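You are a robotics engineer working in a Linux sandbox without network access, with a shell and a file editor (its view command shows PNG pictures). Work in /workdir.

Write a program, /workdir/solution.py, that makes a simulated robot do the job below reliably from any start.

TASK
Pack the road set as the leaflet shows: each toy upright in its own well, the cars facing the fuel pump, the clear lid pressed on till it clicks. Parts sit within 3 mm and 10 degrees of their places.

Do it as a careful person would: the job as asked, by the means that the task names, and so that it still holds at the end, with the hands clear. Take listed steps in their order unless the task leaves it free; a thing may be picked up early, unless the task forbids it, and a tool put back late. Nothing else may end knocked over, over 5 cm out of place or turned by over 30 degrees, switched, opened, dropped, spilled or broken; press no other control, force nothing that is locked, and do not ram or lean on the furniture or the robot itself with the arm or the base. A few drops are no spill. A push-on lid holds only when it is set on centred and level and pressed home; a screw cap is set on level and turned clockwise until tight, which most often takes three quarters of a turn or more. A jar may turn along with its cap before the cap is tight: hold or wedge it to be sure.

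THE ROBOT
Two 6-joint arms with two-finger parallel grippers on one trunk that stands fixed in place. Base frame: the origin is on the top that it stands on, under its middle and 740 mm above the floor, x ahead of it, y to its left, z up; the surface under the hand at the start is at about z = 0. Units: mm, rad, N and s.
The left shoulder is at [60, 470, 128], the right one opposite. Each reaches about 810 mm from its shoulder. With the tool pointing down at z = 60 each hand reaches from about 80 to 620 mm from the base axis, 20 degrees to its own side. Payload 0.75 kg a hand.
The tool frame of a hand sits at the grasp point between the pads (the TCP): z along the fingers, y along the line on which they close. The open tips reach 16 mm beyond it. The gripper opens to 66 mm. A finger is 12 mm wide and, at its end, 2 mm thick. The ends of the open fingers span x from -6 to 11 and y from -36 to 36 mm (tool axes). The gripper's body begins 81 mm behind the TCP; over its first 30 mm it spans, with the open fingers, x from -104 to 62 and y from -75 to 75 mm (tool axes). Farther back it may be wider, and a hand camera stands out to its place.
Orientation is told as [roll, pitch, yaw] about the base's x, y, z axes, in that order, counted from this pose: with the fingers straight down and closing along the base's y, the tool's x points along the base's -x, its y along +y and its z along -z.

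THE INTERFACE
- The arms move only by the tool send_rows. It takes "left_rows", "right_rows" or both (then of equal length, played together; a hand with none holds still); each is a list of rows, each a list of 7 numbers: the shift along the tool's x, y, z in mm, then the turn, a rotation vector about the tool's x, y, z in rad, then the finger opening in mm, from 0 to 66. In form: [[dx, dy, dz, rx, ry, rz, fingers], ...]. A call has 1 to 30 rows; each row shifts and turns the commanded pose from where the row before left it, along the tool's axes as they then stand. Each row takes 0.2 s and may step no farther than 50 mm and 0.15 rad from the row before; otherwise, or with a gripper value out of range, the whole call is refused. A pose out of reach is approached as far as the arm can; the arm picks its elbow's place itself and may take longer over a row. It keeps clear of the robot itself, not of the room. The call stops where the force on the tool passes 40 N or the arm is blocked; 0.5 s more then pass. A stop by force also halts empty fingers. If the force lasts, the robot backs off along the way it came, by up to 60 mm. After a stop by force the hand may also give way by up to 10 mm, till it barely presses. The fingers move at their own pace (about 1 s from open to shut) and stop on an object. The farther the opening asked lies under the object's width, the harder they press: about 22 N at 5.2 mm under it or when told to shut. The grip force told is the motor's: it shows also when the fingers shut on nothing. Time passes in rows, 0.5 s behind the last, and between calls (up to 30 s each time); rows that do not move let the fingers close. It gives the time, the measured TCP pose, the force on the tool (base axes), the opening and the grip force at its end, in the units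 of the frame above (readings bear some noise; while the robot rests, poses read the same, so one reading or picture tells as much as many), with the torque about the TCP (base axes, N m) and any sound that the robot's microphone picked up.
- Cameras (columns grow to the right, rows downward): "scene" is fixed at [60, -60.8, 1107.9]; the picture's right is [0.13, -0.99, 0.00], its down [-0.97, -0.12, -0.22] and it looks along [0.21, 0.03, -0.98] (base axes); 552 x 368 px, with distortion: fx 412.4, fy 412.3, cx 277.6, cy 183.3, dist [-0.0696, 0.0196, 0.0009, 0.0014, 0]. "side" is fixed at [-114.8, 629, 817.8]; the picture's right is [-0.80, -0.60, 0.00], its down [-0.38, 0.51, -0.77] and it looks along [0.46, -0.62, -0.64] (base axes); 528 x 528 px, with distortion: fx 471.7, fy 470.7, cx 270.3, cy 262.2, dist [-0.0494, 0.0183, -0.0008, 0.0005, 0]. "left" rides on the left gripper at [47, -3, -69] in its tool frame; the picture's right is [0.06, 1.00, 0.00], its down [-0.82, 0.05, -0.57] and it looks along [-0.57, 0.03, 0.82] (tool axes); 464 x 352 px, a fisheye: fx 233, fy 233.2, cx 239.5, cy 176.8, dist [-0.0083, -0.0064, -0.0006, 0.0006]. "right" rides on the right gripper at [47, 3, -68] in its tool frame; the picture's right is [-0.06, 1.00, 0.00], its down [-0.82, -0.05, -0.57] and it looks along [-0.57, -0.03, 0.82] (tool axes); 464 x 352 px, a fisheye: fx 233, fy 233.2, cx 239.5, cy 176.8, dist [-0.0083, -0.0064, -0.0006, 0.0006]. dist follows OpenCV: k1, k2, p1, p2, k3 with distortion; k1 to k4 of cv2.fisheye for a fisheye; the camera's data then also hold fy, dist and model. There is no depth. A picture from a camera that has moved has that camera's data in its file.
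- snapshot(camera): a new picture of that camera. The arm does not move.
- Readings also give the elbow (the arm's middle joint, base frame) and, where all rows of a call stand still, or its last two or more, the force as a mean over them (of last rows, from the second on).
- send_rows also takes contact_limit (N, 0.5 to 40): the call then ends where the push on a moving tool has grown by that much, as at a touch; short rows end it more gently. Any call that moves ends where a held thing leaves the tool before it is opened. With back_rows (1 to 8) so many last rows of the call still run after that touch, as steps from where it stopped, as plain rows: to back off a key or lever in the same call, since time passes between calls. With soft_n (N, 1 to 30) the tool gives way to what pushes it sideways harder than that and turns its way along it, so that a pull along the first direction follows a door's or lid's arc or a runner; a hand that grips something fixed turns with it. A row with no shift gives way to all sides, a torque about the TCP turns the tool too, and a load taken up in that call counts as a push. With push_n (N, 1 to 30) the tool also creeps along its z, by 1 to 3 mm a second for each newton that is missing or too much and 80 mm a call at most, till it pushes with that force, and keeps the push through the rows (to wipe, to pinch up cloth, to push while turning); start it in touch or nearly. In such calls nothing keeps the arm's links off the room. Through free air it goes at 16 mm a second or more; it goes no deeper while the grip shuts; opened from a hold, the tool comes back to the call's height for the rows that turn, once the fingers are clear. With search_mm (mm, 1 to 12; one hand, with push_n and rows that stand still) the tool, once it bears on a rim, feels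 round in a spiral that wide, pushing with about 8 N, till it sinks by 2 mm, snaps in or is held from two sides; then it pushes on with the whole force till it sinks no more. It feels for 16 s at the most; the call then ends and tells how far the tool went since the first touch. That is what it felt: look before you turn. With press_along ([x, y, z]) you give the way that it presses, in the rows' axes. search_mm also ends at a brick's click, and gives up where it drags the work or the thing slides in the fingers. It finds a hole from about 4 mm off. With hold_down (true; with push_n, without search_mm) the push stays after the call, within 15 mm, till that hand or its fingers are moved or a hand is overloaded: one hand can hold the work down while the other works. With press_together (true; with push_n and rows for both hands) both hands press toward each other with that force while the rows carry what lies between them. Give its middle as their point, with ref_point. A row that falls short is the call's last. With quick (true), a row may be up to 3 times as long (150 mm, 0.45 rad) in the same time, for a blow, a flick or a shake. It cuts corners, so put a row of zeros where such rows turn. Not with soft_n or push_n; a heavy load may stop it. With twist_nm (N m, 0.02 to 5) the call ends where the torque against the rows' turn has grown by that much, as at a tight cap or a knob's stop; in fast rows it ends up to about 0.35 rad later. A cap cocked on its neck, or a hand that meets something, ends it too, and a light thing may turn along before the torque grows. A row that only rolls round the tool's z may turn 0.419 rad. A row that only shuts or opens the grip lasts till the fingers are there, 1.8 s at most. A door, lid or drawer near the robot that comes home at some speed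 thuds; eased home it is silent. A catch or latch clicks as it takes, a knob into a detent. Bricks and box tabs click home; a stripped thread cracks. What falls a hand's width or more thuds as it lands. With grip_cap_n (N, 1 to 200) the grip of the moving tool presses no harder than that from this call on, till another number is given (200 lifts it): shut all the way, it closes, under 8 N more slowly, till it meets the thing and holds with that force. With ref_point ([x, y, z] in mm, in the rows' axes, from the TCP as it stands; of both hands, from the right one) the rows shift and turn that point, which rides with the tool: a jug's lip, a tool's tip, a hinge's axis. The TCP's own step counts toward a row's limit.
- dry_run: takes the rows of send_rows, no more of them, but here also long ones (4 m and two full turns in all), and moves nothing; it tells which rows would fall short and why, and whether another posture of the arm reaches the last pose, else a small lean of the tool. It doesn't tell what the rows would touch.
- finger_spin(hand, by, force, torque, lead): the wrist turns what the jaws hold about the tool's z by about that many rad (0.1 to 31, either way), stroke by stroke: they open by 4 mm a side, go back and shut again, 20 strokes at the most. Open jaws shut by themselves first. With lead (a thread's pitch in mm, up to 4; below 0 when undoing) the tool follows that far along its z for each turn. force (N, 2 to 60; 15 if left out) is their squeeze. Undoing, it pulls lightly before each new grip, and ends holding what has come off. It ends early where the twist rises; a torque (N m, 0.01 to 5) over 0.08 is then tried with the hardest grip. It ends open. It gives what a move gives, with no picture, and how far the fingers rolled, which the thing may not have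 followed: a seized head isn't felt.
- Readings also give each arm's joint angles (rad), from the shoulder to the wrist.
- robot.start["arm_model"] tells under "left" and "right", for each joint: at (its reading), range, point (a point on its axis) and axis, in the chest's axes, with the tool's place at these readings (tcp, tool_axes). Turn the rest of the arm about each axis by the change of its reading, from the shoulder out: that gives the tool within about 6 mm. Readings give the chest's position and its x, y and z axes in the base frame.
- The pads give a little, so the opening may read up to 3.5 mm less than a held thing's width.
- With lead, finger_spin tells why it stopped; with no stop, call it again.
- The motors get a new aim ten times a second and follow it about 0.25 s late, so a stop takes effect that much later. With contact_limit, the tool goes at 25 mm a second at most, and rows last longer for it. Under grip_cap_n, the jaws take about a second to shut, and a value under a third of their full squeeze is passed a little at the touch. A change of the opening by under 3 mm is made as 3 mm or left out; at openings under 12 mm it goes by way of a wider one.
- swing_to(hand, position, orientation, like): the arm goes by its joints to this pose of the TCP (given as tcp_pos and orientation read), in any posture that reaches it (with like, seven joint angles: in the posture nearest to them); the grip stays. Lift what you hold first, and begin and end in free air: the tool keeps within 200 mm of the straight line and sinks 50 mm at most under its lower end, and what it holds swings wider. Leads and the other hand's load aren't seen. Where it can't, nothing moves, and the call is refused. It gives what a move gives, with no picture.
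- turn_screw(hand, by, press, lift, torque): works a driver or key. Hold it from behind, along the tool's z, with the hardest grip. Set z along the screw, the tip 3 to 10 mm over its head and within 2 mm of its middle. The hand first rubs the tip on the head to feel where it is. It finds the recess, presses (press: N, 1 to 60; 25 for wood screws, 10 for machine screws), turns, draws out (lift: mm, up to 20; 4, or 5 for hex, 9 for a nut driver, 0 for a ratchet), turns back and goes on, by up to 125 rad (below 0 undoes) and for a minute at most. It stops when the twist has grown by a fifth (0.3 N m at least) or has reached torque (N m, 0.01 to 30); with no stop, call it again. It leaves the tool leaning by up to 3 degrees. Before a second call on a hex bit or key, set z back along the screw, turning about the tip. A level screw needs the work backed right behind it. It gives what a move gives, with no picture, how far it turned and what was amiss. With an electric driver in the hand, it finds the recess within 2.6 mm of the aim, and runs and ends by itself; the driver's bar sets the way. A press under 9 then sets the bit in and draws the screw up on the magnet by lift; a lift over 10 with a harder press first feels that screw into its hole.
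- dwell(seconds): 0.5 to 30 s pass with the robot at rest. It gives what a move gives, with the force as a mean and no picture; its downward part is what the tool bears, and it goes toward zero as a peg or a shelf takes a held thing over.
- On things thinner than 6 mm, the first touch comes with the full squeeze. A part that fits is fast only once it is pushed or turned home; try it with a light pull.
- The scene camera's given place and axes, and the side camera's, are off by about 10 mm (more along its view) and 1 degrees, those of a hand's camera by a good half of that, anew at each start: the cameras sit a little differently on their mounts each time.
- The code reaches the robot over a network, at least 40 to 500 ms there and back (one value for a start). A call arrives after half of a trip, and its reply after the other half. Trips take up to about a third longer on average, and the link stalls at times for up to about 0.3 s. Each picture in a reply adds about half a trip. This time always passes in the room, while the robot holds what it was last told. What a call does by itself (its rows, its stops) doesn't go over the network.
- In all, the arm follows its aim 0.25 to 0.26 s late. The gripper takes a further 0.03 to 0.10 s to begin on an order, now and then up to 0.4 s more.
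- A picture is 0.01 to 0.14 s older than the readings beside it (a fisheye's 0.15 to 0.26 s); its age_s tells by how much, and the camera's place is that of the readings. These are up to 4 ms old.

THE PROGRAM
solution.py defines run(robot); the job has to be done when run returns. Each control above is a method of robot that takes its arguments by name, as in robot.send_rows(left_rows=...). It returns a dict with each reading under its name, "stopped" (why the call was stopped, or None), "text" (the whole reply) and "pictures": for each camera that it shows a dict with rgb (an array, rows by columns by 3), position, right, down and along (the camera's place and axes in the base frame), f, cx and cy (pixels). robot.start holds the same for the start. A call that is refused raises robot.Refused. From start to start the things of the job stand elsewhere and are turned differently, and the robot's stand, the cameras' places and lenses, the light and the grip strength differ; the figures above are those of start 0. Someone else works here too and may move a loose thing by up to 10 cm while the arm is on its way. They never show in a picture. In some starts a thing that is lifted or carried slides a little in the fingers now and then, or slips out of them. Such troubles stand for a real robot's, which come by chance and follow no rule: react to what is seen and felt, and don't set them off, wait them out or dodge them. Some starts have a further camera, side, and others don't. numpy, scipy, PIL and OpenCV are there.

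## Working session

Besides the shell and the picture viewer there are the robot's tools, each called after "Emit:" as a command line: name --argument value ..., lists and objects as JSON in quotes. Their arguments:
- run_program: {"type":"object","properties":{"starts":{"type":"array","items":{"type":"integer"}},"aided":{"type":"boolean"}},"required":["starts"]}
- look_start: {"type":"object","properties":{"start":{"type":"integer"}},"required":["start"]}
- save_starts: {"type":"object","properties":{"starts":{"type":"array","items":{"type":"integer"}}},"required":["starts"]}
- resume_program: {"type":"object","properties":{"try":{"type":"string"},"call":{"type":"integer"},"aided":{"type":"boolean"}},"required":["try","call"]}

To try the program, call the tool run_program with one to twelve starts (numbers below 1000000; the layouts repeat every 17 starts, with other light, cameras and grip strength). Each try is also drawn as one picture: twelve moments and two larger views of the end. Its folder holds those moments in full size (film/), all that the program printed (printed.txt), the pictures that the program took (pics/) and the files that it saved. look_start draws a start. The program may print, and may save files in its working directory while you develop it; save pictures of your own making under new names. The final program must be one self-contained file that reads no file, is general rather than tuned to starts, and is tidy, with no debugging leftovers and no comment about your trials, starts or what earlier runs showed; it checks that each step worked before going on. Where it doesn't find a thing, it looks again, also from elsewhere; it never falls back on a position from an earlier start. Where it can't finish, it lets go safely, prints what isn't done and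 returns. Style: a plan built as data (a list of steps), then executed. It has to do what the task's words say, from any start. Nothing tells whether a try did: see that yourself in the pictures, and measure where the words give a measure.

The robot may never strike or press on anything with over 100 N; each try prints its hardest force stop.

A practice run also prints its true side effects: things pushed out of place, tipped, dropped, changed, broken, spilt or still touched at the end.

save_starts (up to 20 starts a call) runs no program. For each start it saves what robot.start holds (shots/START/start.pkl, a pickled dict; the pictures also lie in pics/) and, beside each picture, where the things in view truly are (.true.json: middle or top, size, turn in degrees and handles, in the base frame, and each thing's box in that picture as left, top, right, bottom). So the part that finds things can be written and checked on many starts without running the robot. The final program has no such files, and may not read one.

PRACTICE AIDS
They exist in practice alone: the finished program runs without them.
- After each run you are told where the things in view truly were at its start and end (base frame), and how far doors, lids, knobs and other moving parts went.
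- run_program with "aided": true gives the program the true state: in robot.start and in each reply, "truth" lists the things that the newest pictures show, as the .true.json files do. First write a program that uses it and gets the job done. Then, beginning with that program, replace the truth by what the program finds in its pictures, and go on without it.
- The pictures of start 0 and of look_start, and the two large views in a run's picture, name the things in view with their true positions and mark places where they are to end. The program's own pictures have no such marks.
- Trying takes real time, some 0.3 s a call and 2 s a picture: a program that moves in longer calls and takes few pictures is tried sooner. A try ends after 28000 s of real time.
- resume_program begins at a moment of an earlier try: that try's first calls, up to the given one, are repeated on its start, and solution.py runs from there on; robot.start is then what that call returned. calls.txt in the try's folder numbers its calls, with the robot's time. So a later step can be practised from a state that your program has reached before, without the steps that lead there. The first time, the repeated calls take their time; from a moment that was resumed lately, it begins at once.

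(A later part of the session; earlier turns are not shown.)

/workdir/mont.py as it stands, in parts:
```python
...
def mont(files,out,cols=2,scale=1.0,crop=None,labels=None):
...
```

Emit:
run_program --starts '[564650,404766,132189,47887,4402,51306,149618,985186,191049,644406,740593,233824]'

```text
start 564650: the program ran to its end; ended at 888 s after 462 calls; force stops 0; side effects: none; picture: runs/032_start564650/film.png
truly, at the start (base frame, mm): road set base middle [341.0, 16.0, 20.0], turned -90.0 degrees; traffic cone middle [471.0, -73.0, 31.0], turned -169.0 degrees; traffic cone middle [454.0, -322.0, 31.0], turned 151.0 degrees; traffic cone middle [511.0, -262.0, 22.0], turned -176.0 degrees; traffic cone middle [424.0, -371.0, 31.0], turned -48.0 degrees; stop sign middle [391.0, -168.0, 37.0], turned 165.0 degrees; arrow sign middle [458.0, -425.0, 37.0], turned 21.0 degrees; road barrier middle [300.0, -211.0, 28.0], turned -48.0 degrees; toy drum middle [406.0, -318.0, 28.0], turned -72.0 degrees; road barrier middle [350.0, -312.0, 28.0], turned -38.0 degrees; toy drum middle [330.0, -464.0, 13.0], turned -179.0 degrees; traffic light middle [304.0, -365.0, 39.0], turned 129.0 degrees; little red car middle [210.0, -377.0, 24.0], turned 55.0 degrees; little blue car middle [184.0, -97.0, 24.0], turned 101.0 degrees; little green car middle [131.0, -267.0, 15.0], turned 24.0 degrees; fuel pump middle [294.0, -481.0, 8.0], turned 39.0 degrees
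truly, at the end (base frame, mm): road set base middle [341.0, 15.0, 20.0], turned -91.0 degrees; traffic cone middle [395.0, 125.0, 35.0], turned -91.0 degrees; traffic cone middle [394.0, -51.0, 35.0], turned -91.0 degrees; traffic cone middle [394.0, -95.0, 35.0], turned 0.0 degrees; traffic cone middle [396.0, 81.0, 35.0], turned -91.0 degrees; stop sign middle [395.0, 36.0, 41.0], turned -91.0 degrees; arrow sign middle [394.0, -8.0, 41.0], turned 90.0 degrees; road barrier middle [341.0, 112.0, 32.0], turned -91.0 degrees; toy drum middle [341.0, 60.0, 32.0], turned -119.0 degrees; road barrier middle [341.0, -82.0, 32.0], turned 89.0 degrees; toy drum middle [341.0, -28.0, 32.0], turned -34.0 degrees; traffic light middle [341.0, 15.0, 43.0], turned 0.0 degrees; little red car middle [288.0, 113.0, 28.0], turned -90.0 degrees; little blue car middle [287.0, 41.0, 28.0], turned -90.0 degrees; little green car middle [286.0, -31.0, 28.0], turned -90.0 degrees; fuel pump middle [285.0, -95.0, 41.0], turned 89.0 degrees
The set is packed and the lid has clicked home.

start 404766: the program ran to its end; ended at 1069 s after 512 calls; force stops 0; side effects: none; picture: runs/032_start404766/film.png
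truly, at the start (base frame, mm): road set base middle [358.0, 87.0, 20.0], turned -9.0 degrees; traffic cone middle [474.0, -65.0, 31.0], turned 117.0 degrees; traffic cone middle [352.0, -219.0, 31.0], turned -89.0 degrees; traffic cone middle [473.0, -215.0, 31.0], turned 19.0 degrees; traffic cone middle [420.0, -259.0, 31.0], turned 126.0 degrees; stop sign middle [476.0, -140.0, 37.0], turned 85.0 degrees; arrow sign middle [513.0, -385.0, 28.0], turned 56.0 degrees; road barrier middle [301.0, -120.0, 28.0], turned -12.0 degrees; toy drum middle [356.0, -281.0, 28.0], turned -177.0 degrees; road barrier middle [312.0, -297.0, 28.0], turned -105.0 degrees; toy drum middle [412.0, -185.0, 28.0], turned -15.0 degrees; traffic light middle [496.0, -273.0, 39.0], turned -112.0 degrees; little red car middle [184.0, -251.0, 24.0], turned 83.0 degrees; little blue car middle [90.0, -109.0, 15.0], turned 118.0 degrees; little green car middle [142.0, 0.0, 15.0], turned 31.0 degrees; fuel pump middle [186.0, -148.0, 37.0], turned 155.0 degrees
truly, at the end (base frame, mm): road set base middle [357.0, 86.0, 20.0], turned -8.0 degrees; traffic cone middle [475.0, 123.0, 35.0], turned 172.0 degrees; traffic cone middle [430.0, 129.0, 35.0], turned -8.0 degrees; traffic cone middle [256.0, 156.0, 35.0], turned 172.0 degrees; traffic cone middle [299.0, 150.0, 35.0], turned -98.0 degrees; stop sign middle [343.0, 143.0, 41.0], turned 171.0 degrees; arrow sign middle [386.0, 136.0, 41.0], turned 172.0 degrees; road barrier middle [454.0, 72.0, 32.0], turned -8.0 degrees; toy drum middle [402.0, 81.0, 32.0], turned -179.0 degrees; road barrier middle [261.0, 101.0, 32.0], turned -9.0 degrees; toy drum middle [313.0, 93.0, 32.0], turned -94.0 degrees; traffic light middle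 [358.0, 85.0, 43.0], turned -8.0 degrees; little red car middle [252.0, 47.0, 28.0], turned -9.0 degrees; little blue car middle [324.0, 37.0, 28.0], turned -8.0 degrees; little green car middle [394.0, 27.0, 28.0], turned -8.0 degrees; fuel pump middle [458.0, 16.0, 41.0], turned -9.0 degrees
The set is packed and the lid has clicked home.

start 132189: the program ran to its end; ended at 785 s after 429 calls; force stops 0; side effects: none; picture: runs/032_start132189/film.png
truly, at the start (base frame, mm): road set base middle [354.0, 20.0, 20.0], turned -90.0 degrees; traffic cone middle [477.0, 59.0, 31.0], turned -24.0 degrees; traffic cone middle [434.0, -262.0, 31.0], turned -144.0 degrees; traffic cone middle [397.0, -338.0, 31.0], turned -97.0 degrees; traffic cone middle [473.0, -425.0, 31.0], turned 120.0 degrees; stop sign middle [492.0, -2.0, 37.0], turned -176.0 degrees; arrow sign middle [467.0, -376.0, 37.0], turned 138.0 degrees; road barrier middle [311.0, -232.0, 28.0], turned -158.0 degrees; toy drum middle [495.0, -248.0, 28.0], turned 157.0 degrees; road barrier middle [316.0, -427.0, 28.0], turned -175.0 degrees; toy drum middle [369.0, -243.0, 28.0], turned 120.0 degrees; traffic light middle [295.0, -354.0, 39.0], turned -54.0 degrees; little red car middle [239.0, -256.0, 24.0], turned -81.0 degrees; little blue car middle [72.0, -315.0, 15.0], turned 113.0 degrees; little green car middle [184.0, 53.0, 24.0], turned -111.0 degrees; fuel pump middle [142.0, -204.0, 8.0], turned -33.0 degrees
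truly, at the end (base frame, mm): road set base middle [353.0, 18.0, 20.0], turned -90.0 degrees; traffic cone middle [408.0, 129.0, 35.0], turned 0.0 degrees; traffic cone middle [407.0, -92.0, 35.0], turned -90.0 degrees; traffic cone middle [407.0, -48.0, 35.0], turned -179.0 degrees; traffic cone middle [407.0, 83.0, 35.0], turned 90.0 degrees; stop sign middle [406.0, 39.0, 41.0], turned -90.0 degrees; arrow sign middle [406.0, -5.0, 41.0], turned -90.0 degrees; road barrier middle [352.0, -80.0, 32.0], turned -90.0 degrees; toy drum middle [353.0, -25.0, 32.0], turned 96.0 degrees; road barrier middle [354.0, 117.0, 32.0], turned 90.0 degrees; toy drum middle [353.0, 62.0, 32.0], turned -92.0 degrees; traffic light middle [353.0, 19.0, 43.0], turned 179.0 degrees; little red car middle [299.0, 116.0, 28.0], turned -91.0 degrees; little blue car middle [298.0, 44.0, 28.0], turned -90.0 degrees; little green car middle [299.0, -29.0, 28.0], turned -91.0 degrees; fuel pump middle [299.0, -91.0, 41.0], turned 90.0 degrees
The set is packed and the lid has clicked home.

start 47887: the program ran to its end; ended at 1068 s after 479 calls; force stops 0; side effects: none; picture: runs/032_start47887/film.png
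truly, at the start (base frame, mm): road set base middle [386.0, 39.0, 20.0], turned -93.0 degrees; traffic cone middle [454.0, -180.0, 31.0], turned -102.0 degrees; traffic cone middle [375.0, -444.0, 22.0], turned -92.0 degrees; traffic cone middle [456.0, -256.0, 31.0], turned 165.0 degrees; traffic cone middle [402.0, -266.0, 31.0], turned -89.0 degrees; stop sign middle [358.0, -149.0, 37.0], turned 34.0 degrees; arrow sign middle [363.0, -240.0, 37.0], turned -174.0 degrees; road barrier middle [304.0, -200.0, 28.0], turned -96.0 degrees; toy drum middle [476.0, -413.0, 28.0], turned -96.0 degrees; road barrier middle [333.0, -327.0, 28.0], turned 72.0 degrees; toy drum middle [390.0, -317.0, 28.0], turned -98.0 degrees; traffic light middle [493.0, -327.0, 39.0], turned -83.0 degrees; little red car middle [121.0, 33.0, 15.0], turned -92.0 degrees; little blue car middle [50.0, -318.0, 15.0], turned 99.0 degrees; little green car middle [229.0, -10.0, 24.0], turned -162.0 degrees; fuel pump middle [143.0, -263.0, 8.0], turned -92.0 degrees
truly, at the end (base frame, mm): road set base middle [386.0, 39.0, 20.0], turned -93.0 degrees; traffic cone middle [442.0, 102.0, 35.0], turned -2.0 degrees; traffic cone middle [446.0, 145.0, 35.0], turned -3.0 degrees; traffic cone middle [436.0, -29.0, 35.0], turned -93.0 degrees; traffic cone middle [434.0, -74.0, 35.0], turned 178.0 degrees; stop sign middle [442.0, 57.0, 41.0], turned 87.0 degrees; arrow sign middle [438.0, 13.0, 41.0], turned 87.0 degrees; road barrier middle [381.0, -60.0, 32.0], turned -93.0 degrees; toy drum middle [384.0, -6.0, 32.0], turned -81.0 degrees; road barrier middle [391.0, 136.0, 32.0], turned 87.0 degrees; toy drum middle [388.0, 82.0, 32.0], turned -123.0 degrees; traffic light middle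 [385.0, 39.0, 43.0], turned -3.0 degrees; little red car middle [337.0, 140.0, 28.0], turned -93.0 degrees; little blue car middle [334.0, 67.0, 28.0], turned -93.0 degrees; little green car middle [329.0, -5.0, 28.0], turned -93.0 degrees; fuel pump middle [325.0, -68.0, 41.0], turned 87.0 degrees
pack toy 2 of the leaflet's step 6: the right arm was stopped: stopped in row 7 (right hand): the held thing left the tool; the commanded pose is now the measured one
The set is packed and the lid has clicked home.

start 4402: the program ran to its end; ended at 972 s after 493 calls; force stops 0; side effects: none; picture: runs/032_start4402/film.png
truly, at the start (base frame, mm): road set base middle [354.0, 20.0, 20.0], turned -90.0 degrees; traffic cone middle [480.0, 66.0, 31.0], turned 63.0 degrees; traffic cone middle [374.0, -266.0, 31.0], turned 17.0 degrees; traffic cone middle [490.0, -340.0, 31.0], turned 12.0 degrees; traffic cone middle [486.0, -408.0, 31.0], turned 89.0 degrees; stop sign middle [487.0, -29.0, 37.0], turned 179.0 degrees; arrow sign middle [498.0, -259.0, 37.0], turned -74.0 degrees; road barrier middle [379.0, -219.0, 28.0], turned 6.0 degrees; toy drum middle [336.0, -377.0, 28.0], turned 148.0 degrees; road barrier middle [398.0, -314.0, 28.0], turned -176.0 degrees; toy drum middle [399.0, -352.0, 28.0], turned 4.0 degrees; traffic light middle [443.0, -380.0, 39.0], turned 163.0 degrees; little red car middle [146.0, -276.0, 13.0], turned 111.0 degrees; little blue car middle [257.0, -170.0, 24.0], turned -23.0 degrees; little green car middle [142.0, 0.0, 15.0], turned 27.0 degrees; fuel pump middle [71.0, -180.0, 28.0], turned 18.0 degrees
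truly, at the end (base frame, mm): road set base middle [353.0, 19.0, 20.0], turned -90.0 degrees; traffic cone middle [407.0, 129.0, 35.0], turned 90.0 degrees; traffic cone middle [407.0, -47.0, 35.0], turned -180.0 degrees; traffic cone middle [408.0, -90.0, 35.0], turned 180.0 degrees; traffic cone middle [406.0, 85.0, 35.0], turned 90.0 degrees; stop sign middle [406.0, 40.0, 41.0], turned -90.0 degrees; arrow sign middle [407.0, -2.0, 41.0], turned 89.0 degrees; road barrier middle [354.0, 116.0, 32.0], turned 89.0 degrees; toy drum middle [353.0, 62.0, 32.0], turned 87.0 degrees; road barrier middle [352.0, -80.0, 32.0], turned -90.0 degrees; toy drum middle [353.0, -26.0, 32.0], turned -111.0 degrees; traffic light middle [353.0, 19.0, 43.0], turned 179.0 degrees; little red car middle [299.0, 118.0, 28.0], turned -90.0 degrees; little blue car middle [299.0, 46.0, 28.0], turned -90.0 degrees; little green car middle [299.0, -27.0, 28.0], turned -90.0 degrees; fuel pump middle [299.0, -90.0, 41.0], turned 90.0 degrees
pack toy 1 of the leaflet's step 6: the right arm was stopped: stopped in row 6 (right hand): the held thing left the tool; the commanded pose is now the measured one
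The set is packed and the lid has clicked home.

start 51306: the program ran to its end; ended at 959 s after 474 calls; force stops 0; side effects: none; picture: runs/032_start51306/film.png
truly, at the start (base frame, mm): road set base middle [355.0, 66.0, 20.0], turned -91.0 degrees; traffic cone middle [481.0, -146.0, 31.0], turned -87.0 degrees; traffic cone middle [485.0, -233.0, 31.0], turned -176.0 degrees; traffic cone middle [423.0, -286.0, 31.0], turned 145.0 degrees; traffic cone middle [413.0, -354.0, 31.0], turned -153.0 degrees; stop sign middle [480.0, -76.0, 37.0], turned 21.0 degrees; arrow sign middle [393.0, -201.0, 37.0], turned 36.0 degrees; road barrier middle [299.0, -181.0, 28.0], turned 173.0 degrees; toy drum middle [373.0, -270.0, 28.0], turned -91.0 degrees; road barrier middle [349.0, -374.0, 28.0], turned 43.0 degrees; toy drum middle [490.0, -381.0, 28.0], turned 11.0 degrees; traffic light middle [357.0, -320.0, 39.0], turned 15.0 degrees; little red car middle [283.0, -271.0, 24.0], turned 142.0 degrees; little blue car middle [146.0, -253.0, 15.0], turned -110.0 degrees; little green car middle [56.0, -103.0, 15.0], turned -176.0 degrees; fuel pump middle [97.0, 29.0, 28.0], turned -136.0 degrees
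truly, at the end (base frame, mm): road set base middle [354.0, 64.0, 20.0], turned -91.0 degrees; traffic cone middle [408.0, -2.0, 35.0], turned 0.0 degrees; traffic cone middle [406.0, -47.0, 35.0], turned -90.0 degrees; traffic cone middle [409.0, 174.0, 35.0], turned -1.0 degrees; traffic cone middle [410.0, 130.0, 35.0], turned 179.0 degrees; stop sign middle [408.0, 86.0, 41.0], turned 89.0 degrees; arrow sign middle [409.0, 42.0, 41.0], turned -91.0 degrees; road barrier middle [356.0, 162.0, 32.0], turned -92.0 degrees; toy drum middle [354.0, 108.0, 32.0], turned -125.0 degrees; road barrier middle [353.0, -33.0, 32.0], turned 89.0 degrees; toy drum middle [353.0, 21.0, 32.0], turned 35.0 degrees; traffic light middle [354.0, 65.0, 43.0], turned 179.0 degrees; little red car middle [302.0, 164.0, 28.0], turned -91.0 degrees; little blue car middle [301.0, 92.0, 28.0], turned -91.0 degrees; little green car middle [300.0, 20.0, 28.0], turned -91.0 degrees; fuel pump middle [299.0, -45.0, 41.0], turned -91.0 degrees
pack toy 1 of the leaflet's step 6: the fingers missed the red car
The set is packed and the lid has clicked home.

start 149618: the program ran to its end; ended at 1118 s after 524 calls; force stops 0; side effects: none; picture: runs/032_start149618/film.png
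truly, at the start (base frame, mm): road set base middle [354.0, 20.0, 20.0], turned -90.0 degrees; traffic cone middle [496.0, -103.0, 31.0], turned -97.0 degrees; traffic cone middle [328.0, -360.0, 31.0], turned 1.0 degrees; traffic cone middle [466.0, -445.0, 27.0], turned -129.0 degrees; traffic cone middle [454.0, -384.0, 31.0], turned -75.0 degrees; stop sign middle [442.0, -164.0, 37.0], turned -63.0 degrees; arrow sign middle [423.0, -316.0, 37.0], turned 153.0 degrees; road barrier middle [339.0, -194.0, 28.0], turned 77.0 degrees; toy drum middle [300.0, -458.0, 13.0], turned -5.0 degrees; road barrier middle [304.0, -295.0, 28.0], turned -84.0 degrees; toy drum middle [395.0, -235.0, 28.0], turned -21.0 degrees; traffic light middle [357.0, -322.0, 39.0], turned 163.0 degrees; little red car middle [169.0, -335.0, 21.0], turned -61.0 degrees; little blue car middle [204.0, -89.0, 24.0], turned -22.0 degrees; little green car middle [186.0, -34.0, 24.0], turned -5.0 degrees; fuel pump middle [253.0, -331.0, 37.0], turned 168.0 degrees
truly, at the end (base frame, mm): road set base middle [353.0, 19.0, 20.0], turned -90.0 degrees; traffic cone middle [407.0, -46.0, 35.0], turned -90.0 degrees; traffic cone middle [408.0, 86.0, 35.0], turned 0.0 degrees; traffic cone middle [408.0, 130.0, 35.0], turned 0.0 degrees; traffic cone middle [407.0, -90.0, 35.0], turned -1.0 degrees; stop sign middle [407.0, 40.0, 41.0], turned 90.0 degrees; arrow sign middle [406.0, -4.0, 41.0], turned -90.0 degrees; road barrier middle [353.0, -79.0, 32.0], turned 90.0 degrees; toy drum middle [352.0, -26.0, 32.0], turned 87.0 degrees; road barrier middle [354.0, 117.0, 32.0], turned 90.0 degrees; toy drum middle [353.0, 62.0, 32.0], turned 128.0 degrees; traffic light middle [353.0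, 20.0, 43.0], turned -1.0 degrees; little red car middle [298.0, 118.0, 28.0], turned -90.0 degrees; little blue car middle [299.0, 46.0, 28.0], turned -90.0 degrees; little green car middle [299.0, -28.0, 28.0], turned -90.0 degrees; fuel pump middle [299.0, -91.0, 41.0], turned -90.0 degrees
pack toy 2 of the leaflet's step 5: the drum would not go into its well
pack toy 2 of the leaflet's step 5: the drum is not where it was
The set is packed and the lid has clicked home.

start 985186: the program ran to its end; ended at 799 s after 432 calls; force stops 0; side effects: none; picture: runs/032_start985186/film.png
truly, at the start (base frame, mm): road set base middle [354.0, 20.0, 20.0], turned -90.0 degrees; traffic cone middle [485.0, 36.0, 31.0], turned -22.0 degrees; traffic cone middle [481.0, -321.0, 31.0], turned -172.0 degrees; traffic cone middle [377.0, -325.0, 31.0], turned 8.0 degrees; traffic cone middle [348.0, -428.0, 31.0], turned 79.0 degrees; stop sign middle [378.0, -200.0, 37.0], turned -120.0 degrees; arrow sign middle [490.0, -372.0, 37.0], turned -16.0 degrees; road barrier middle [484.0, -102.0, 28.0], turned -120.0 degrees; toy drum middle [493.0, -263.0, 28.0], turned -1.0 degrees; road barrier middle [350.0, -375.0, 28.0], turned -3.0 degrees; toy drum middle [425.0, -383.0, 28.0], turned 99.0 degrees; traffic light middle [343.0, -281.0, 39.0], turned -180.0 degrees; little red car middle [207.0, -332.0, 24.0], turned 4.0 degrees; little blue car middle [216.0, -96.0, 24.0], turned -170.0 degrees; little green car middle [110.0, 54.0, 15.0], turned 90.0 degrees; fuel pump middle [226.0, -222.0, 37.0], turned 87.0 degrees
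truly, at the end (base frame, mm): road set base middle [354.0, 19.0, 20.0], turned -90.0 degrees; traffic cone middle [409.0, 130.0, 35.0], turned 0.0 degrees; traffic cone middle [407.0, -91.0, 35.0], turned 1.0 degrees; traffic cone middle [407.0, 86.0, 35.0], turned 0.0 degrees; traffic cone middle [408.0, -46.0, 35.0], turned -1.0 degrees; stop sign middle [408.0, 42.0, 41.0], turned 89.0 degrees; arrow sign middle [407.0, -4.0, 41.0], turned 90.0 degrees; road barrier middle [354.0, 117.0, 32.0], turned -91.0 degrees; toy drum middle [353.0, -24.0, 32.0], turned 179.0 degrees; road barrier middle [353.0, -79.0, 32.0], turned 90.0 degrees; toy drum middle [354.0, 63.0, 32.0], turned 74.0 degrees; traffic light middle [354.0, 19.0, 43.0], turned 90.0 degrees; little red car middle [299.0, 117.0, 28.0], turned -90.0 degrees; little blue car middle [300.0, 46.0, 28.0], turned -91.0 degrees; little green car middle [300.0, -26.0, 28.0], turned -90.0 degrees; fuel pump middle [300.0, -90.0, 41.0], turned 89.0 degrees
The set is packed and the lid has clicked home.

start 191049: the program ran to its end; ended at 870 s after 466 calls; force stops 0; side effects: none; picture: runs/032_start191049/film.png
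truly, at the start (base frame, mm): road set base middle [354.0, 20.0, 20.0], turned -90.0 degrees; traffic cone middle [473.0, -164.0, 31.0], turned -140.0 degrees; traffic cone middle [454.0, -248.0, 31.0], turned -93.0 degrees; traffic cone middle [420.0, -425.0, 31.0], turned 152.0 degrees; traffic cone middle [387.0, -358.0, 31.0], turned 16.0 degrees; stop sign middle [394.0, -166.0, 37.0], turned -57.0 degrees; arrow sign middle [413.0, -286.0, 37.0], turned -12.0 degrees; road barrier middle [459.0, -209.0, 28.0], turned -179.0 degrees; toy drum middle [532.0, -248.0, 13.0], turned -90.0 degrees; road barrier middle [304.0, -295.0, 28.0], turned -84.0 degrees; toy drum middle [494.0, -454.0, 13.0], turned 0.0 degrees; traffic light middle [496.0, -325.0, 39.0], turned 129.0 degrees; little red car middle [209.0, -113.0, 24.0], turned -37.0 degrees; little blue car middle [122.0, -44.0, 15.0], turned -154.0 degrees; little green car middle [205.0, -34.0, 24.0], turned 159.0 degrees; fuel pump middle [127.0, -186.0, 11.0], turned 13.0 degrees
truly, at the end (base frame, mm): road set base middle [353.0, 19.0, 20.0], turned -90.0 degrees; traffic cone middle [408.0, -91.0, 35.0], turned -90.0 degrees; traffic cone middle [408.0, -46.0, 35.0], turned -90.0 degrees; traffic cone middle [408.0, 130.0, 35.0], turned 90.0 degrees; traffic cone middle [408.0, 86.0, 35.0], turned 1.0 degrees; stop sign middle [408.0, 41.0, 41.0], turned -90.0 degrees; arrow sign middle [407.0, -4.0, 41.0], turned 90.0 degrees; road barrier middle [354.0, -79.0, 32.0], turned -91.0 degrees; toy drum middle [354.0, -24.0, 32.0], turned -79.0 degrees; road barrier middle [354.0, 118.0, 32.0], turned 90.0 degrees; toy drum middle [354.0, 64.0, 32.0], turned -123.0 degrees; traffic light middle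 [353.0, 20.0, 43.0], turned -90.0 degrees; little red car middle [299.0, 117.0, 28.0], turned -90.0 degrees; little blue car middle [300.0, 45.0, 28.0], turned -91.0 degrees; little green car middle [299.0, -28.0, 28.0], turned -90.0 degrees; fuel pump middle [299.0, -92.0, 41.0], turned 90.0 degrees
The set is packed and the lid has clicked home.

start 644406: the program ran to its end; ended at 904 s after 453 calls; force stops 0; side effects: none; picture: runs/032_start644406/film.png
truly, at the start (base frame, mm): road set base middle [354.0, 20.0, 20.0], turned -90.0 degrees; traffic cone middle [408.0, -190.0, 31.0], turned -7.0 degrees; traffic cone middle [406.0, -317.0, 31.0], turned -19.0 degrees; traffic cone middle [382.0, -378.0, 31.0], turned -112.0 degrees; traffic cone middle [466.0, -341.0, 31.0], turned 118.0 degrees; stop sign middle [487.0, 80.0, 37.0], turned 64.0 degrees; arrow sign middle [472.0, -265.0, 37.0], turned -178.0 degrees; road barrier middle [343.0, -209.0, 28.0], turned -78.0 degrees; toy drum middle [506.0, -465.0, 13.0], turned 12.0 degrees; road barrier middle [304.0, -295.0, 28.0], turned -84.0 degrees; toy drum middle [382.0, -269.0, 28.0], turned -58.0 degrees; traffic light middle [414.0, -424.0, 39.0], turned -122.0 degrees; little red car middle [97.0, -215.0, 15.0], turned -14.0 degrees; little blue car middle [191.0, -176.0, 24.0], turned 50.0 degrees; little green car middle [122.0, -19.0, 15.0], turned -97.0 degrees; fuel pump middle [217.0, -483.0, 11.0], turned -119.0 degrees
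truly, at the end (base frame, mm): road set base middle [353.0, 19.0, 20.0], turned -90.0 degrees; traffic cone middle [407.0, 129.0, 35.0], turned 92.0 degrees; traffic cone middle [407.0, 85.0, 35.0], turned 87.0 degrees; traffic cone middle [408.0, -46.0, 35.0], turned 179.0 degrees; traffic cone middle [408.0, -91.0, 35.0], turned -90.0 degrees; stop sign middle [408.0, 41.0, 41.0], turned 90.0 degrees; arrow sign middle [406.0, -4.0, 41.0], turned -90.0 degrees; road barrier middle [354.0, -78.0, 32.0], turned -90.0 degrees; toy drum middle [353.0, -25.0, 32.0], turned 157.0 degrees; road barrier middle [354.0, 117.0, 32.0], turned 90.0 degrees; toy drum middle [354.0, 63.0, 32.0], turned -102.0 degrees; traffic light middle [353.0, 20.0, 43.0], turned 180.0 degrees; little red car middle [299.0, 117.0, 28.0], turned -90.0 degrees; little blue car middle [298.0, 44.0, 28.0], turned -90.0 degrees; little green car middle [298.0, -27.0, 28.0], turned -90.0 degrees; fuel pump middle [300.0, -90.0, 41.0], turned -90.0 degrees
The set is packed and the lid has clicked home.

start 740593: the program ran to its end; ended at 836 s after 451 calls; force stops 0; side effects: none; picture: runs/032_start740593/film.png
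truly, at the start (base frame, mm): road set base middle [354.0, 20.0, 20.0], turned -90.0 degrees; traffic cone middle [486.0, -67.0, 31.0], turned 19.0 degrees; traffic cone middle [454.0, -248.0, 31.0], turned -93.0 degrees; traffic cone middle [454.0, -316.0, 31.0], turned -84.0 degrees; traffic cone middle [467.0, -422.0, 31.0], turned 69.0 degrees; stop sign middle [347.0, -159.0, 37.0], turned 43.0 degrees; arrow sign middle [359.0, -347.0, 37.0], turned -81.0 degrees; road barrier middle [482.0, 25.0, 28.0], turned -91.0 degrees; toy drum middle [379.0, -294.0, 28.0], turned -118.0 degrees; road barrier middle [462.0, -364.0, 28.0], turned 173.0 degrees; toy drum middle [390.0, -414.0, 28.0], turned 48.0 degrees; traffic light middle [335.0, -391.0, 39.0], turned 128.0 degrees; little red car middle [106.0, -215.0, 15.0], turned 90.0 degrees; little blue car middle [189.0, -422.0, 24.0], turned -122.0 degrees; little green car middle [91.0, 62.0, 15.0], turned 129.0 degrees; fuel pump middle [185.0, -270.0, 37.0], turned -32.0 degrees
truly, at the end (base frame, mm): road set base middle [354.0, 21.0, 20.0], turned -90.0 degrees; traffic cone middle [409.0, 130.0, 35.0], turned 90.0 degrees; traffic cone middle [407.0, -45.0, 35.0], turned -90.0 degrees; traffic cone middle [407.0, -89.0, 35.0], turned 91.0 degrees; traffic cone middle [408.0, 87.0, 35.0], turned 90.0 degrees; stop sign middle [407.0, 42.0, 41.0], turned -90.0 degrees; arrow sign middle [407.0, -2.0, 41.0], turned 89.0 degrees; road barrier middle [354.0, 119.0, 32.0], turned -90.0 degrees; toy drum middle [352.0, -24.0, 32.0], turned -52.0 degrees; road barrier middle [353.0, -77.0, 32.0], turned 90.0 degrees; toy drum middle [353.0, 65.0, 32.0], turned 4.0 degrees; traffic light middle [354.0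, 22.0, 43.0], turned 0.0 degrees; little red car middle [300.0, 118.0, 28.0], turned -91.0 degrees; little blue car middle [299.0, 48.0, 28.0], turned -90.0 degrees; little green car middle [299.0, -25.0, 28.0], turned -90.0 degrees; fuel pump middle [300.0, -89.0, 41.0], turned -90.0 degrees
The set is packed and the lid has clicked home.

start 233824: the program ran to its end; ended at 931 s after 478 calls; force stops 0; side effects: none; picture: runs/032_start233824/film.png
truly, at the start (base frame, mm): road set base middle [354.0, 20.0, 20.0], turned -90.0 degrees; traffic cone middle [476.0, -26.0, 31.0], turned -112.0 degrees; traffic cone middle [513.0, -423.0, 22.0], turned 90.0 degrees; traffic cone middle [441.0, -469.0, 9.0], turned -159.0 degrees; traffic cone middle [479.0, -350.0, 31.0], turned 11.0 degrees; stop sign middle [441.0, -216.0, 37.0], turned 31.0 degrees; arrow sign middle [379.0, -248.0, 37.0], turned -81.0 degrees; road barrier middle [341.0, -184.0, 28.0], turned -172.0 degrees; toy drum middle [359.0, -346.0, 28.0], turned 120.0 degrees; road barrier middle [304.0, -329.0, 28.0], turned 108.0 degrees; toy drum middle [302.0, -259.0, 28.0], turned -154.0 degrees; traffic light middle [329.0, -410.0, 39.0], turned -113.0 degrees; little red car middle [88.0, -303.0, 15.0], turned -96.0 degrees; little blue car middle [178.0, -303.0, 24.0], turned 146.0 degrees; little green car middle [188.0, -162.0, 24.0], turned 66.0 degrees; fuel pump middle [93.0, -227.0, 28.0], turned 27.0 degrees
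truly, at the end (base frame, mm): road set base middle [353.0, 19.0, 20.0], turned -90.0 degrees; traffic cone middle [408.0, 129.0, 35.0], turned -90.0 degrees; traffic cone middle [408.0, 85.0, 35.0], turned 90.0 degrees; traffic cone middle [408.0, -91.0, 35.0], turned -90.0 degrees; traffic cone middle [407.0, -48.0, 35.0], turned 180.0 degrees; stop sign middle [407.0, 40.0, 41.0], turned 90.0 degrees; arrow sign middle [407.0, -4.0, 41.0], turned 90.0 degrees; road barrier middle [354.0, -79.0, 32.0], turned -90.0 degrees; toy drum middle [354.0, -26.0, 32.0], turned 167.0 degrees; road barrier middle [354.0, 118.0, 32.0], turned 90.0 degrees; toy drum middle [354.0, 63.0, 32.0], turned 139.0 degrees; traffic light middle [353.0, 18.0, 43.0], turned 179.0 degrees; little red car middle [300.0, 117.0, 28.0], turned -90.0 degrees; little blue car middle [299.0, 45.0, 28.0], turned -91.0 degrees; little green car middle [299.0, -26.0, 28.0], turned -90.0 degrees; fuel pump middle [298.0, -91.0, 41.0], turned 90.0 degrees
pack toy 4 of the leaflet's step 2: the right arm was stopped: stopped in row 6 (right hand): the held thing left the tool; the commanded pose is now the measured one
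The set is packed and the lid has clicked home.
```

```bash
cd /workdir && cat ends.py; python ends.py '032*'; ls runs/032_start149618/film; cat runs/032_start149618/printed.txt
```

```text
import sys,glob
from PIL import Image,ImageDraw
runs=sorted(glob.glob('runs/'+sys.argv[1]),key=lambda r:int(r.split('start')[1]))
W,H=400,267
out=Image.new('RGB',(W*4,H*((len(runs)+3)//4)))
for i,r in enumerate(runs):
    im=Image.open(r+'/film.png').convert('RGB').crop((20,600,620,1000)).resize((W,H),Image.LANCZOS) if len(sys.argv)>2 else None
    if im is None:
        im=Image.open(sorted(glob.glob(r+'/film/*.png'))[-1]).convert('RGB');w,h=im.size
        im=im.crop((int(w*.2),int(h*.08),int(w*.7),int(h*.58))).resize((W,H),Image.LANCZOS)
    ImageDraw.Draw(im).text((4,4),r[5:],fill='yellow');out.paste(im,(i%4*W,i//4*H))
out.save('v/ends.png')
00_0s.png
01_35s.png
02_73s.png
03_107s.png
04_160s.png
05_254s.png
06_357s.png
07_505s.png
08_694s.png
09_821s.png
10_962s.png
11_1118s.png
pack toy 2 of the leaflet's step 5: the drum would not go into its well
pack toy 2 of the leaflet's step 5: the drum is not where it was
The set is packed and the lid has clicked home.
```

View /workdir/v/ends.png

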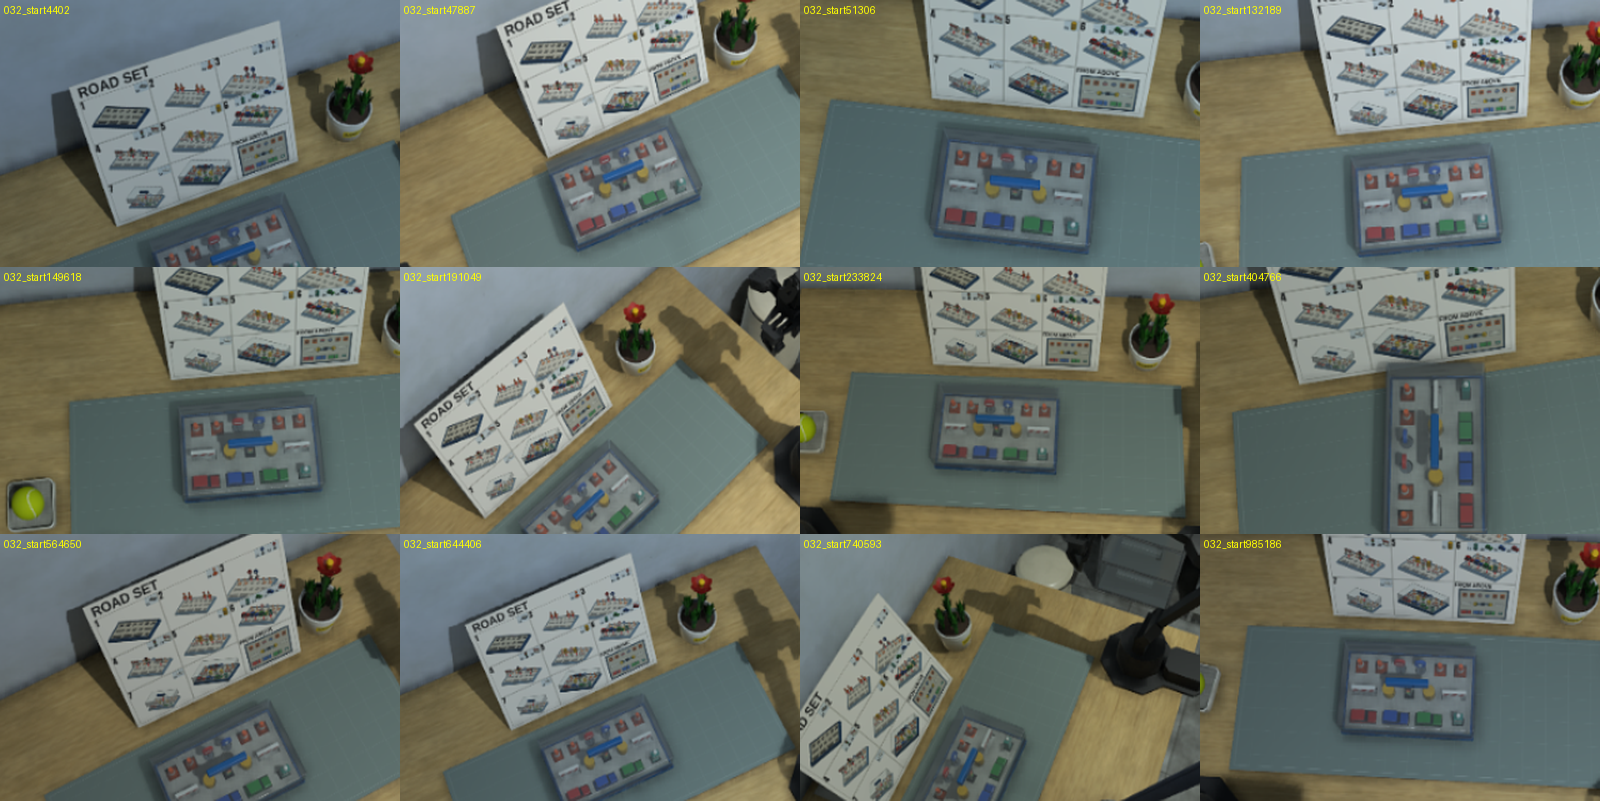

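View /workdir/runs/032_start149618/film.png

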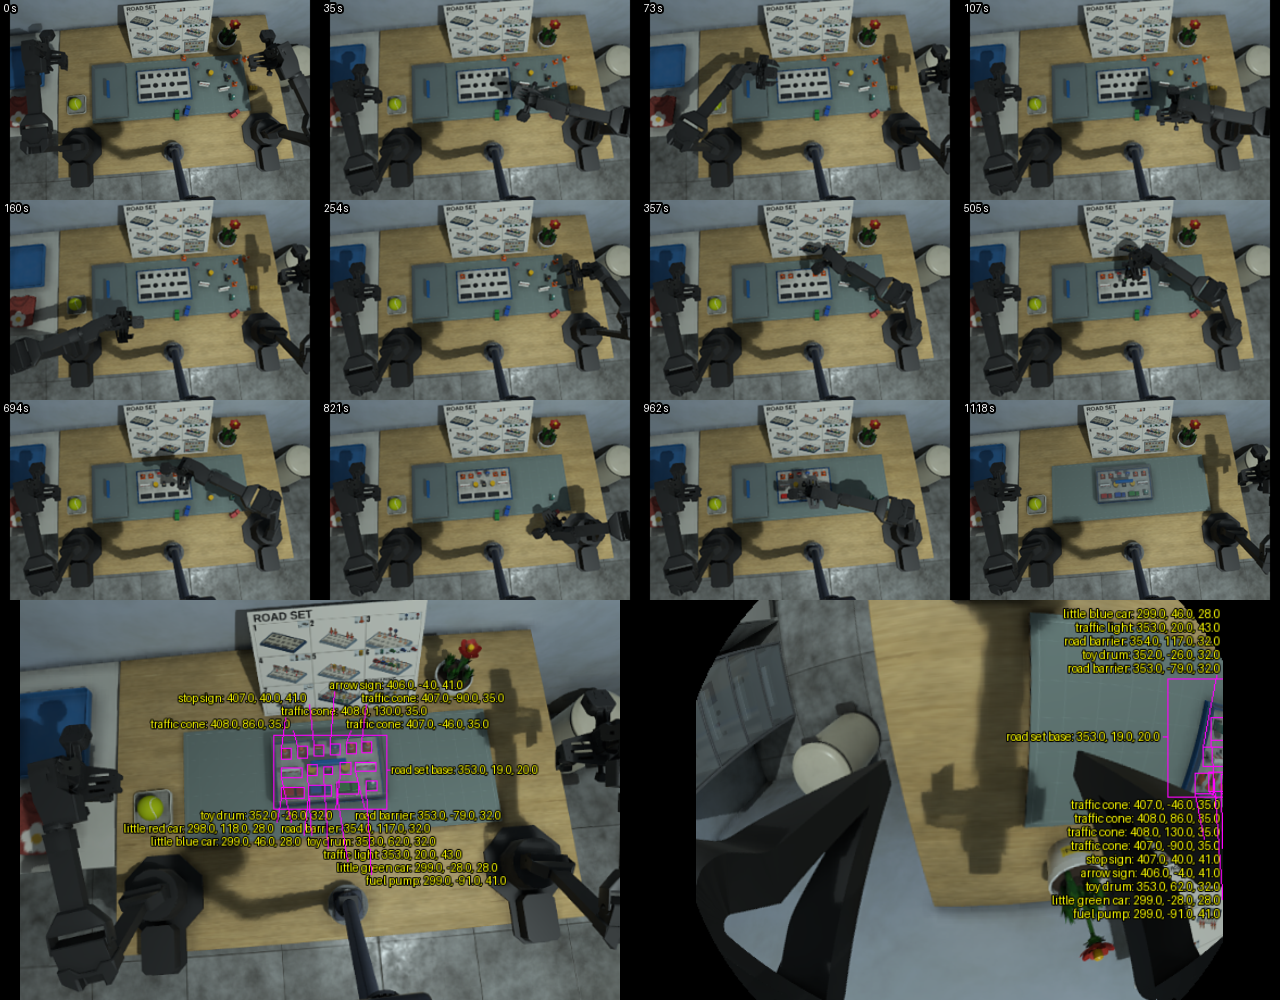

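```bash
cd /workdir && ls runs/032_start149618/pics | tr '\n' ' ' | cut -c1-600; echo; ls runs/032_start149618/pics/*.png | wc -l; grep snapshot runs/032_start149618/calls.txt | awk '{printf "%d:%s/%s ", NR,$1,$2}' | cut -c1-2500; cat mont.py
```

```text
000_left.json 000_left.png 000_right.json 000_right.png 000_scene.json 000_scene.png 000_side.json 000_side.png 010_scene.json 010_scene.png 014_right.json 014_right.png 018_right.json 018_right.png 022_right.json 022_right.png 026_right.json 026_right.png 029_right.json 029_right.png 034_right.json 034_right.png 042_left.json 042_left.png 046_left.json 046_left.png 050_left.json 050_left.png 054_left.json 054_left.png 057_left.json 057_left.png 062_left.json 062_left.png 067_scene.json 067_scene.png 073_right.json 073_right.png 076_right.json 076_right.png 080_right.json 080_right.png 084_rig

121
1:9/11.5 2:12/17.1 3:15/23.1 4:18/30.3 5:21/35.2 6:24/40.2 7:27/45.6 8:33/61.0 9:36/67.0 10:39/74.2 11:42/79.2 12:45/84.1 13:48/89.5 14:52/100.1 15:57/108.4 16:60/112.8 17:63/117.0 18:66/121.7 19:69/125.6 20:72/129.4 21:75/134.0 22:78/138.4 23:81/142.7 24:86/157.2 25:89/161.6 26:92/167.5 27:95/171.9 28:98/175.7 29:103/210.6 30:113/231.8 31:115/239.1 32:119/245.0 33:122/253.7 34:131/270.6 35:133/277.8 36:137/283.7 37:140/288.3 38:149/301.5 39:151/308.8 40:155/314.7 41:158/320.4 42:167/337.2 43:169/344.4 44:173/350.3 45:176/358.8 46:186/379.0 47:188/386.2 48:192/392.1 49:196/403.7 50:206/424.8 51:208/432.0 52:212/437.9 53:216/448.1 54:226/468.0 55:229/476.4 56:233/482.3 57:236/490.3 58:245/508.1 59:248/516.6 60:252/522.5 61:255/530.6 62:264/543.9 63:267/552.3 64:271/558.3 65:274/562.6 66:284/583.8 67:286/591.0 68:290/596.9 69:294/606.7 70:304/627.5 71:306/634.7 72:312/643.4 73:314/650.6 74:320/659.5 75:322/666.8 76:329/684.2 77:335/695.3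 78:338/701.7 79:342/712.7 80:345/717.6 81:348/724.1 82:352/735.0 83:355/744.3 84:358/748.4 85:361/754.8 86:365/765.5 87:368/780.9 88:377/796.1 89:379/803.3 90:383/809.2 91:387/816.6 92:396/835.3 93:406/859.9 94:415/877.3 95:418/887.4 96:422/893.3 97:427/905.3 98:436/921.0 99:439/930.9 100:443/936.8 101:447/948.6 102:456/964.8 103:459/974.9 104:463/980.9 105:466/987.0 106:475/1003.2 107:478/1012.1 108:482/1018.0 109:487/1030.1 110:490/1036.5 111:495/1048.4 112:498/1054.8 113:502/1065.6 114:507/1077.6 115:513/1091.7 116:515/1095.4 117:517/1100.5 
import sys,cv2,numpy as np
def mont(files,out,cols=2,scale=1.0,crop=None,labels=None):
    ims=[]
    for i,f in enumerate(files):
        im=cv2.imread(f) if isinstance(f,str) else f
        if crop: im=im[crop[1]:crop[3],crop[0]:crop[2]]
        im=cv2.resize(im,None,fx=scale,fy=scale,interpolation=cv2.INTER_CUBIC)
        if labels: cv2.putText(im,str(labels[i]),(4,16),0,0.55,(0,255,255),1)
        ims.append(im)
    h=max(i.shape[0] for i in ims);w=max(i.shape[1] for i in ims)
    rows=(len(ims)+cols-1)//cols
    o=np.zeros((rows*h,cols*w,3),np.uint8)
    for k,im in enumerate(ims):
        o[k//cols*h:k//cols*h+im.shape[0],k%cols*w:k%cols*w+im.shape[1]]=im
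    cv2.imwrite(out,o)
```

```bash
cd /workdir && python - <<'E'
from mont import mont
import glob
fs=sorted([f for f in glob.glob('runs/032_start149618/pics/*.png') if '/000_' not in f],key=lambda f:int(f.split('/')[-1].split('_')[0]))
sel=fs[68:91]
mont(sel[:12],'v/a.png',4,0.85,labels=[f.split('/')[-1] for f in sel[:12]])
mont(sel[12:],'v/b.png',4,0.85,labels=[f.split('/')[-1] for f in sel[12:]])
E
```

```text
(no output)
```

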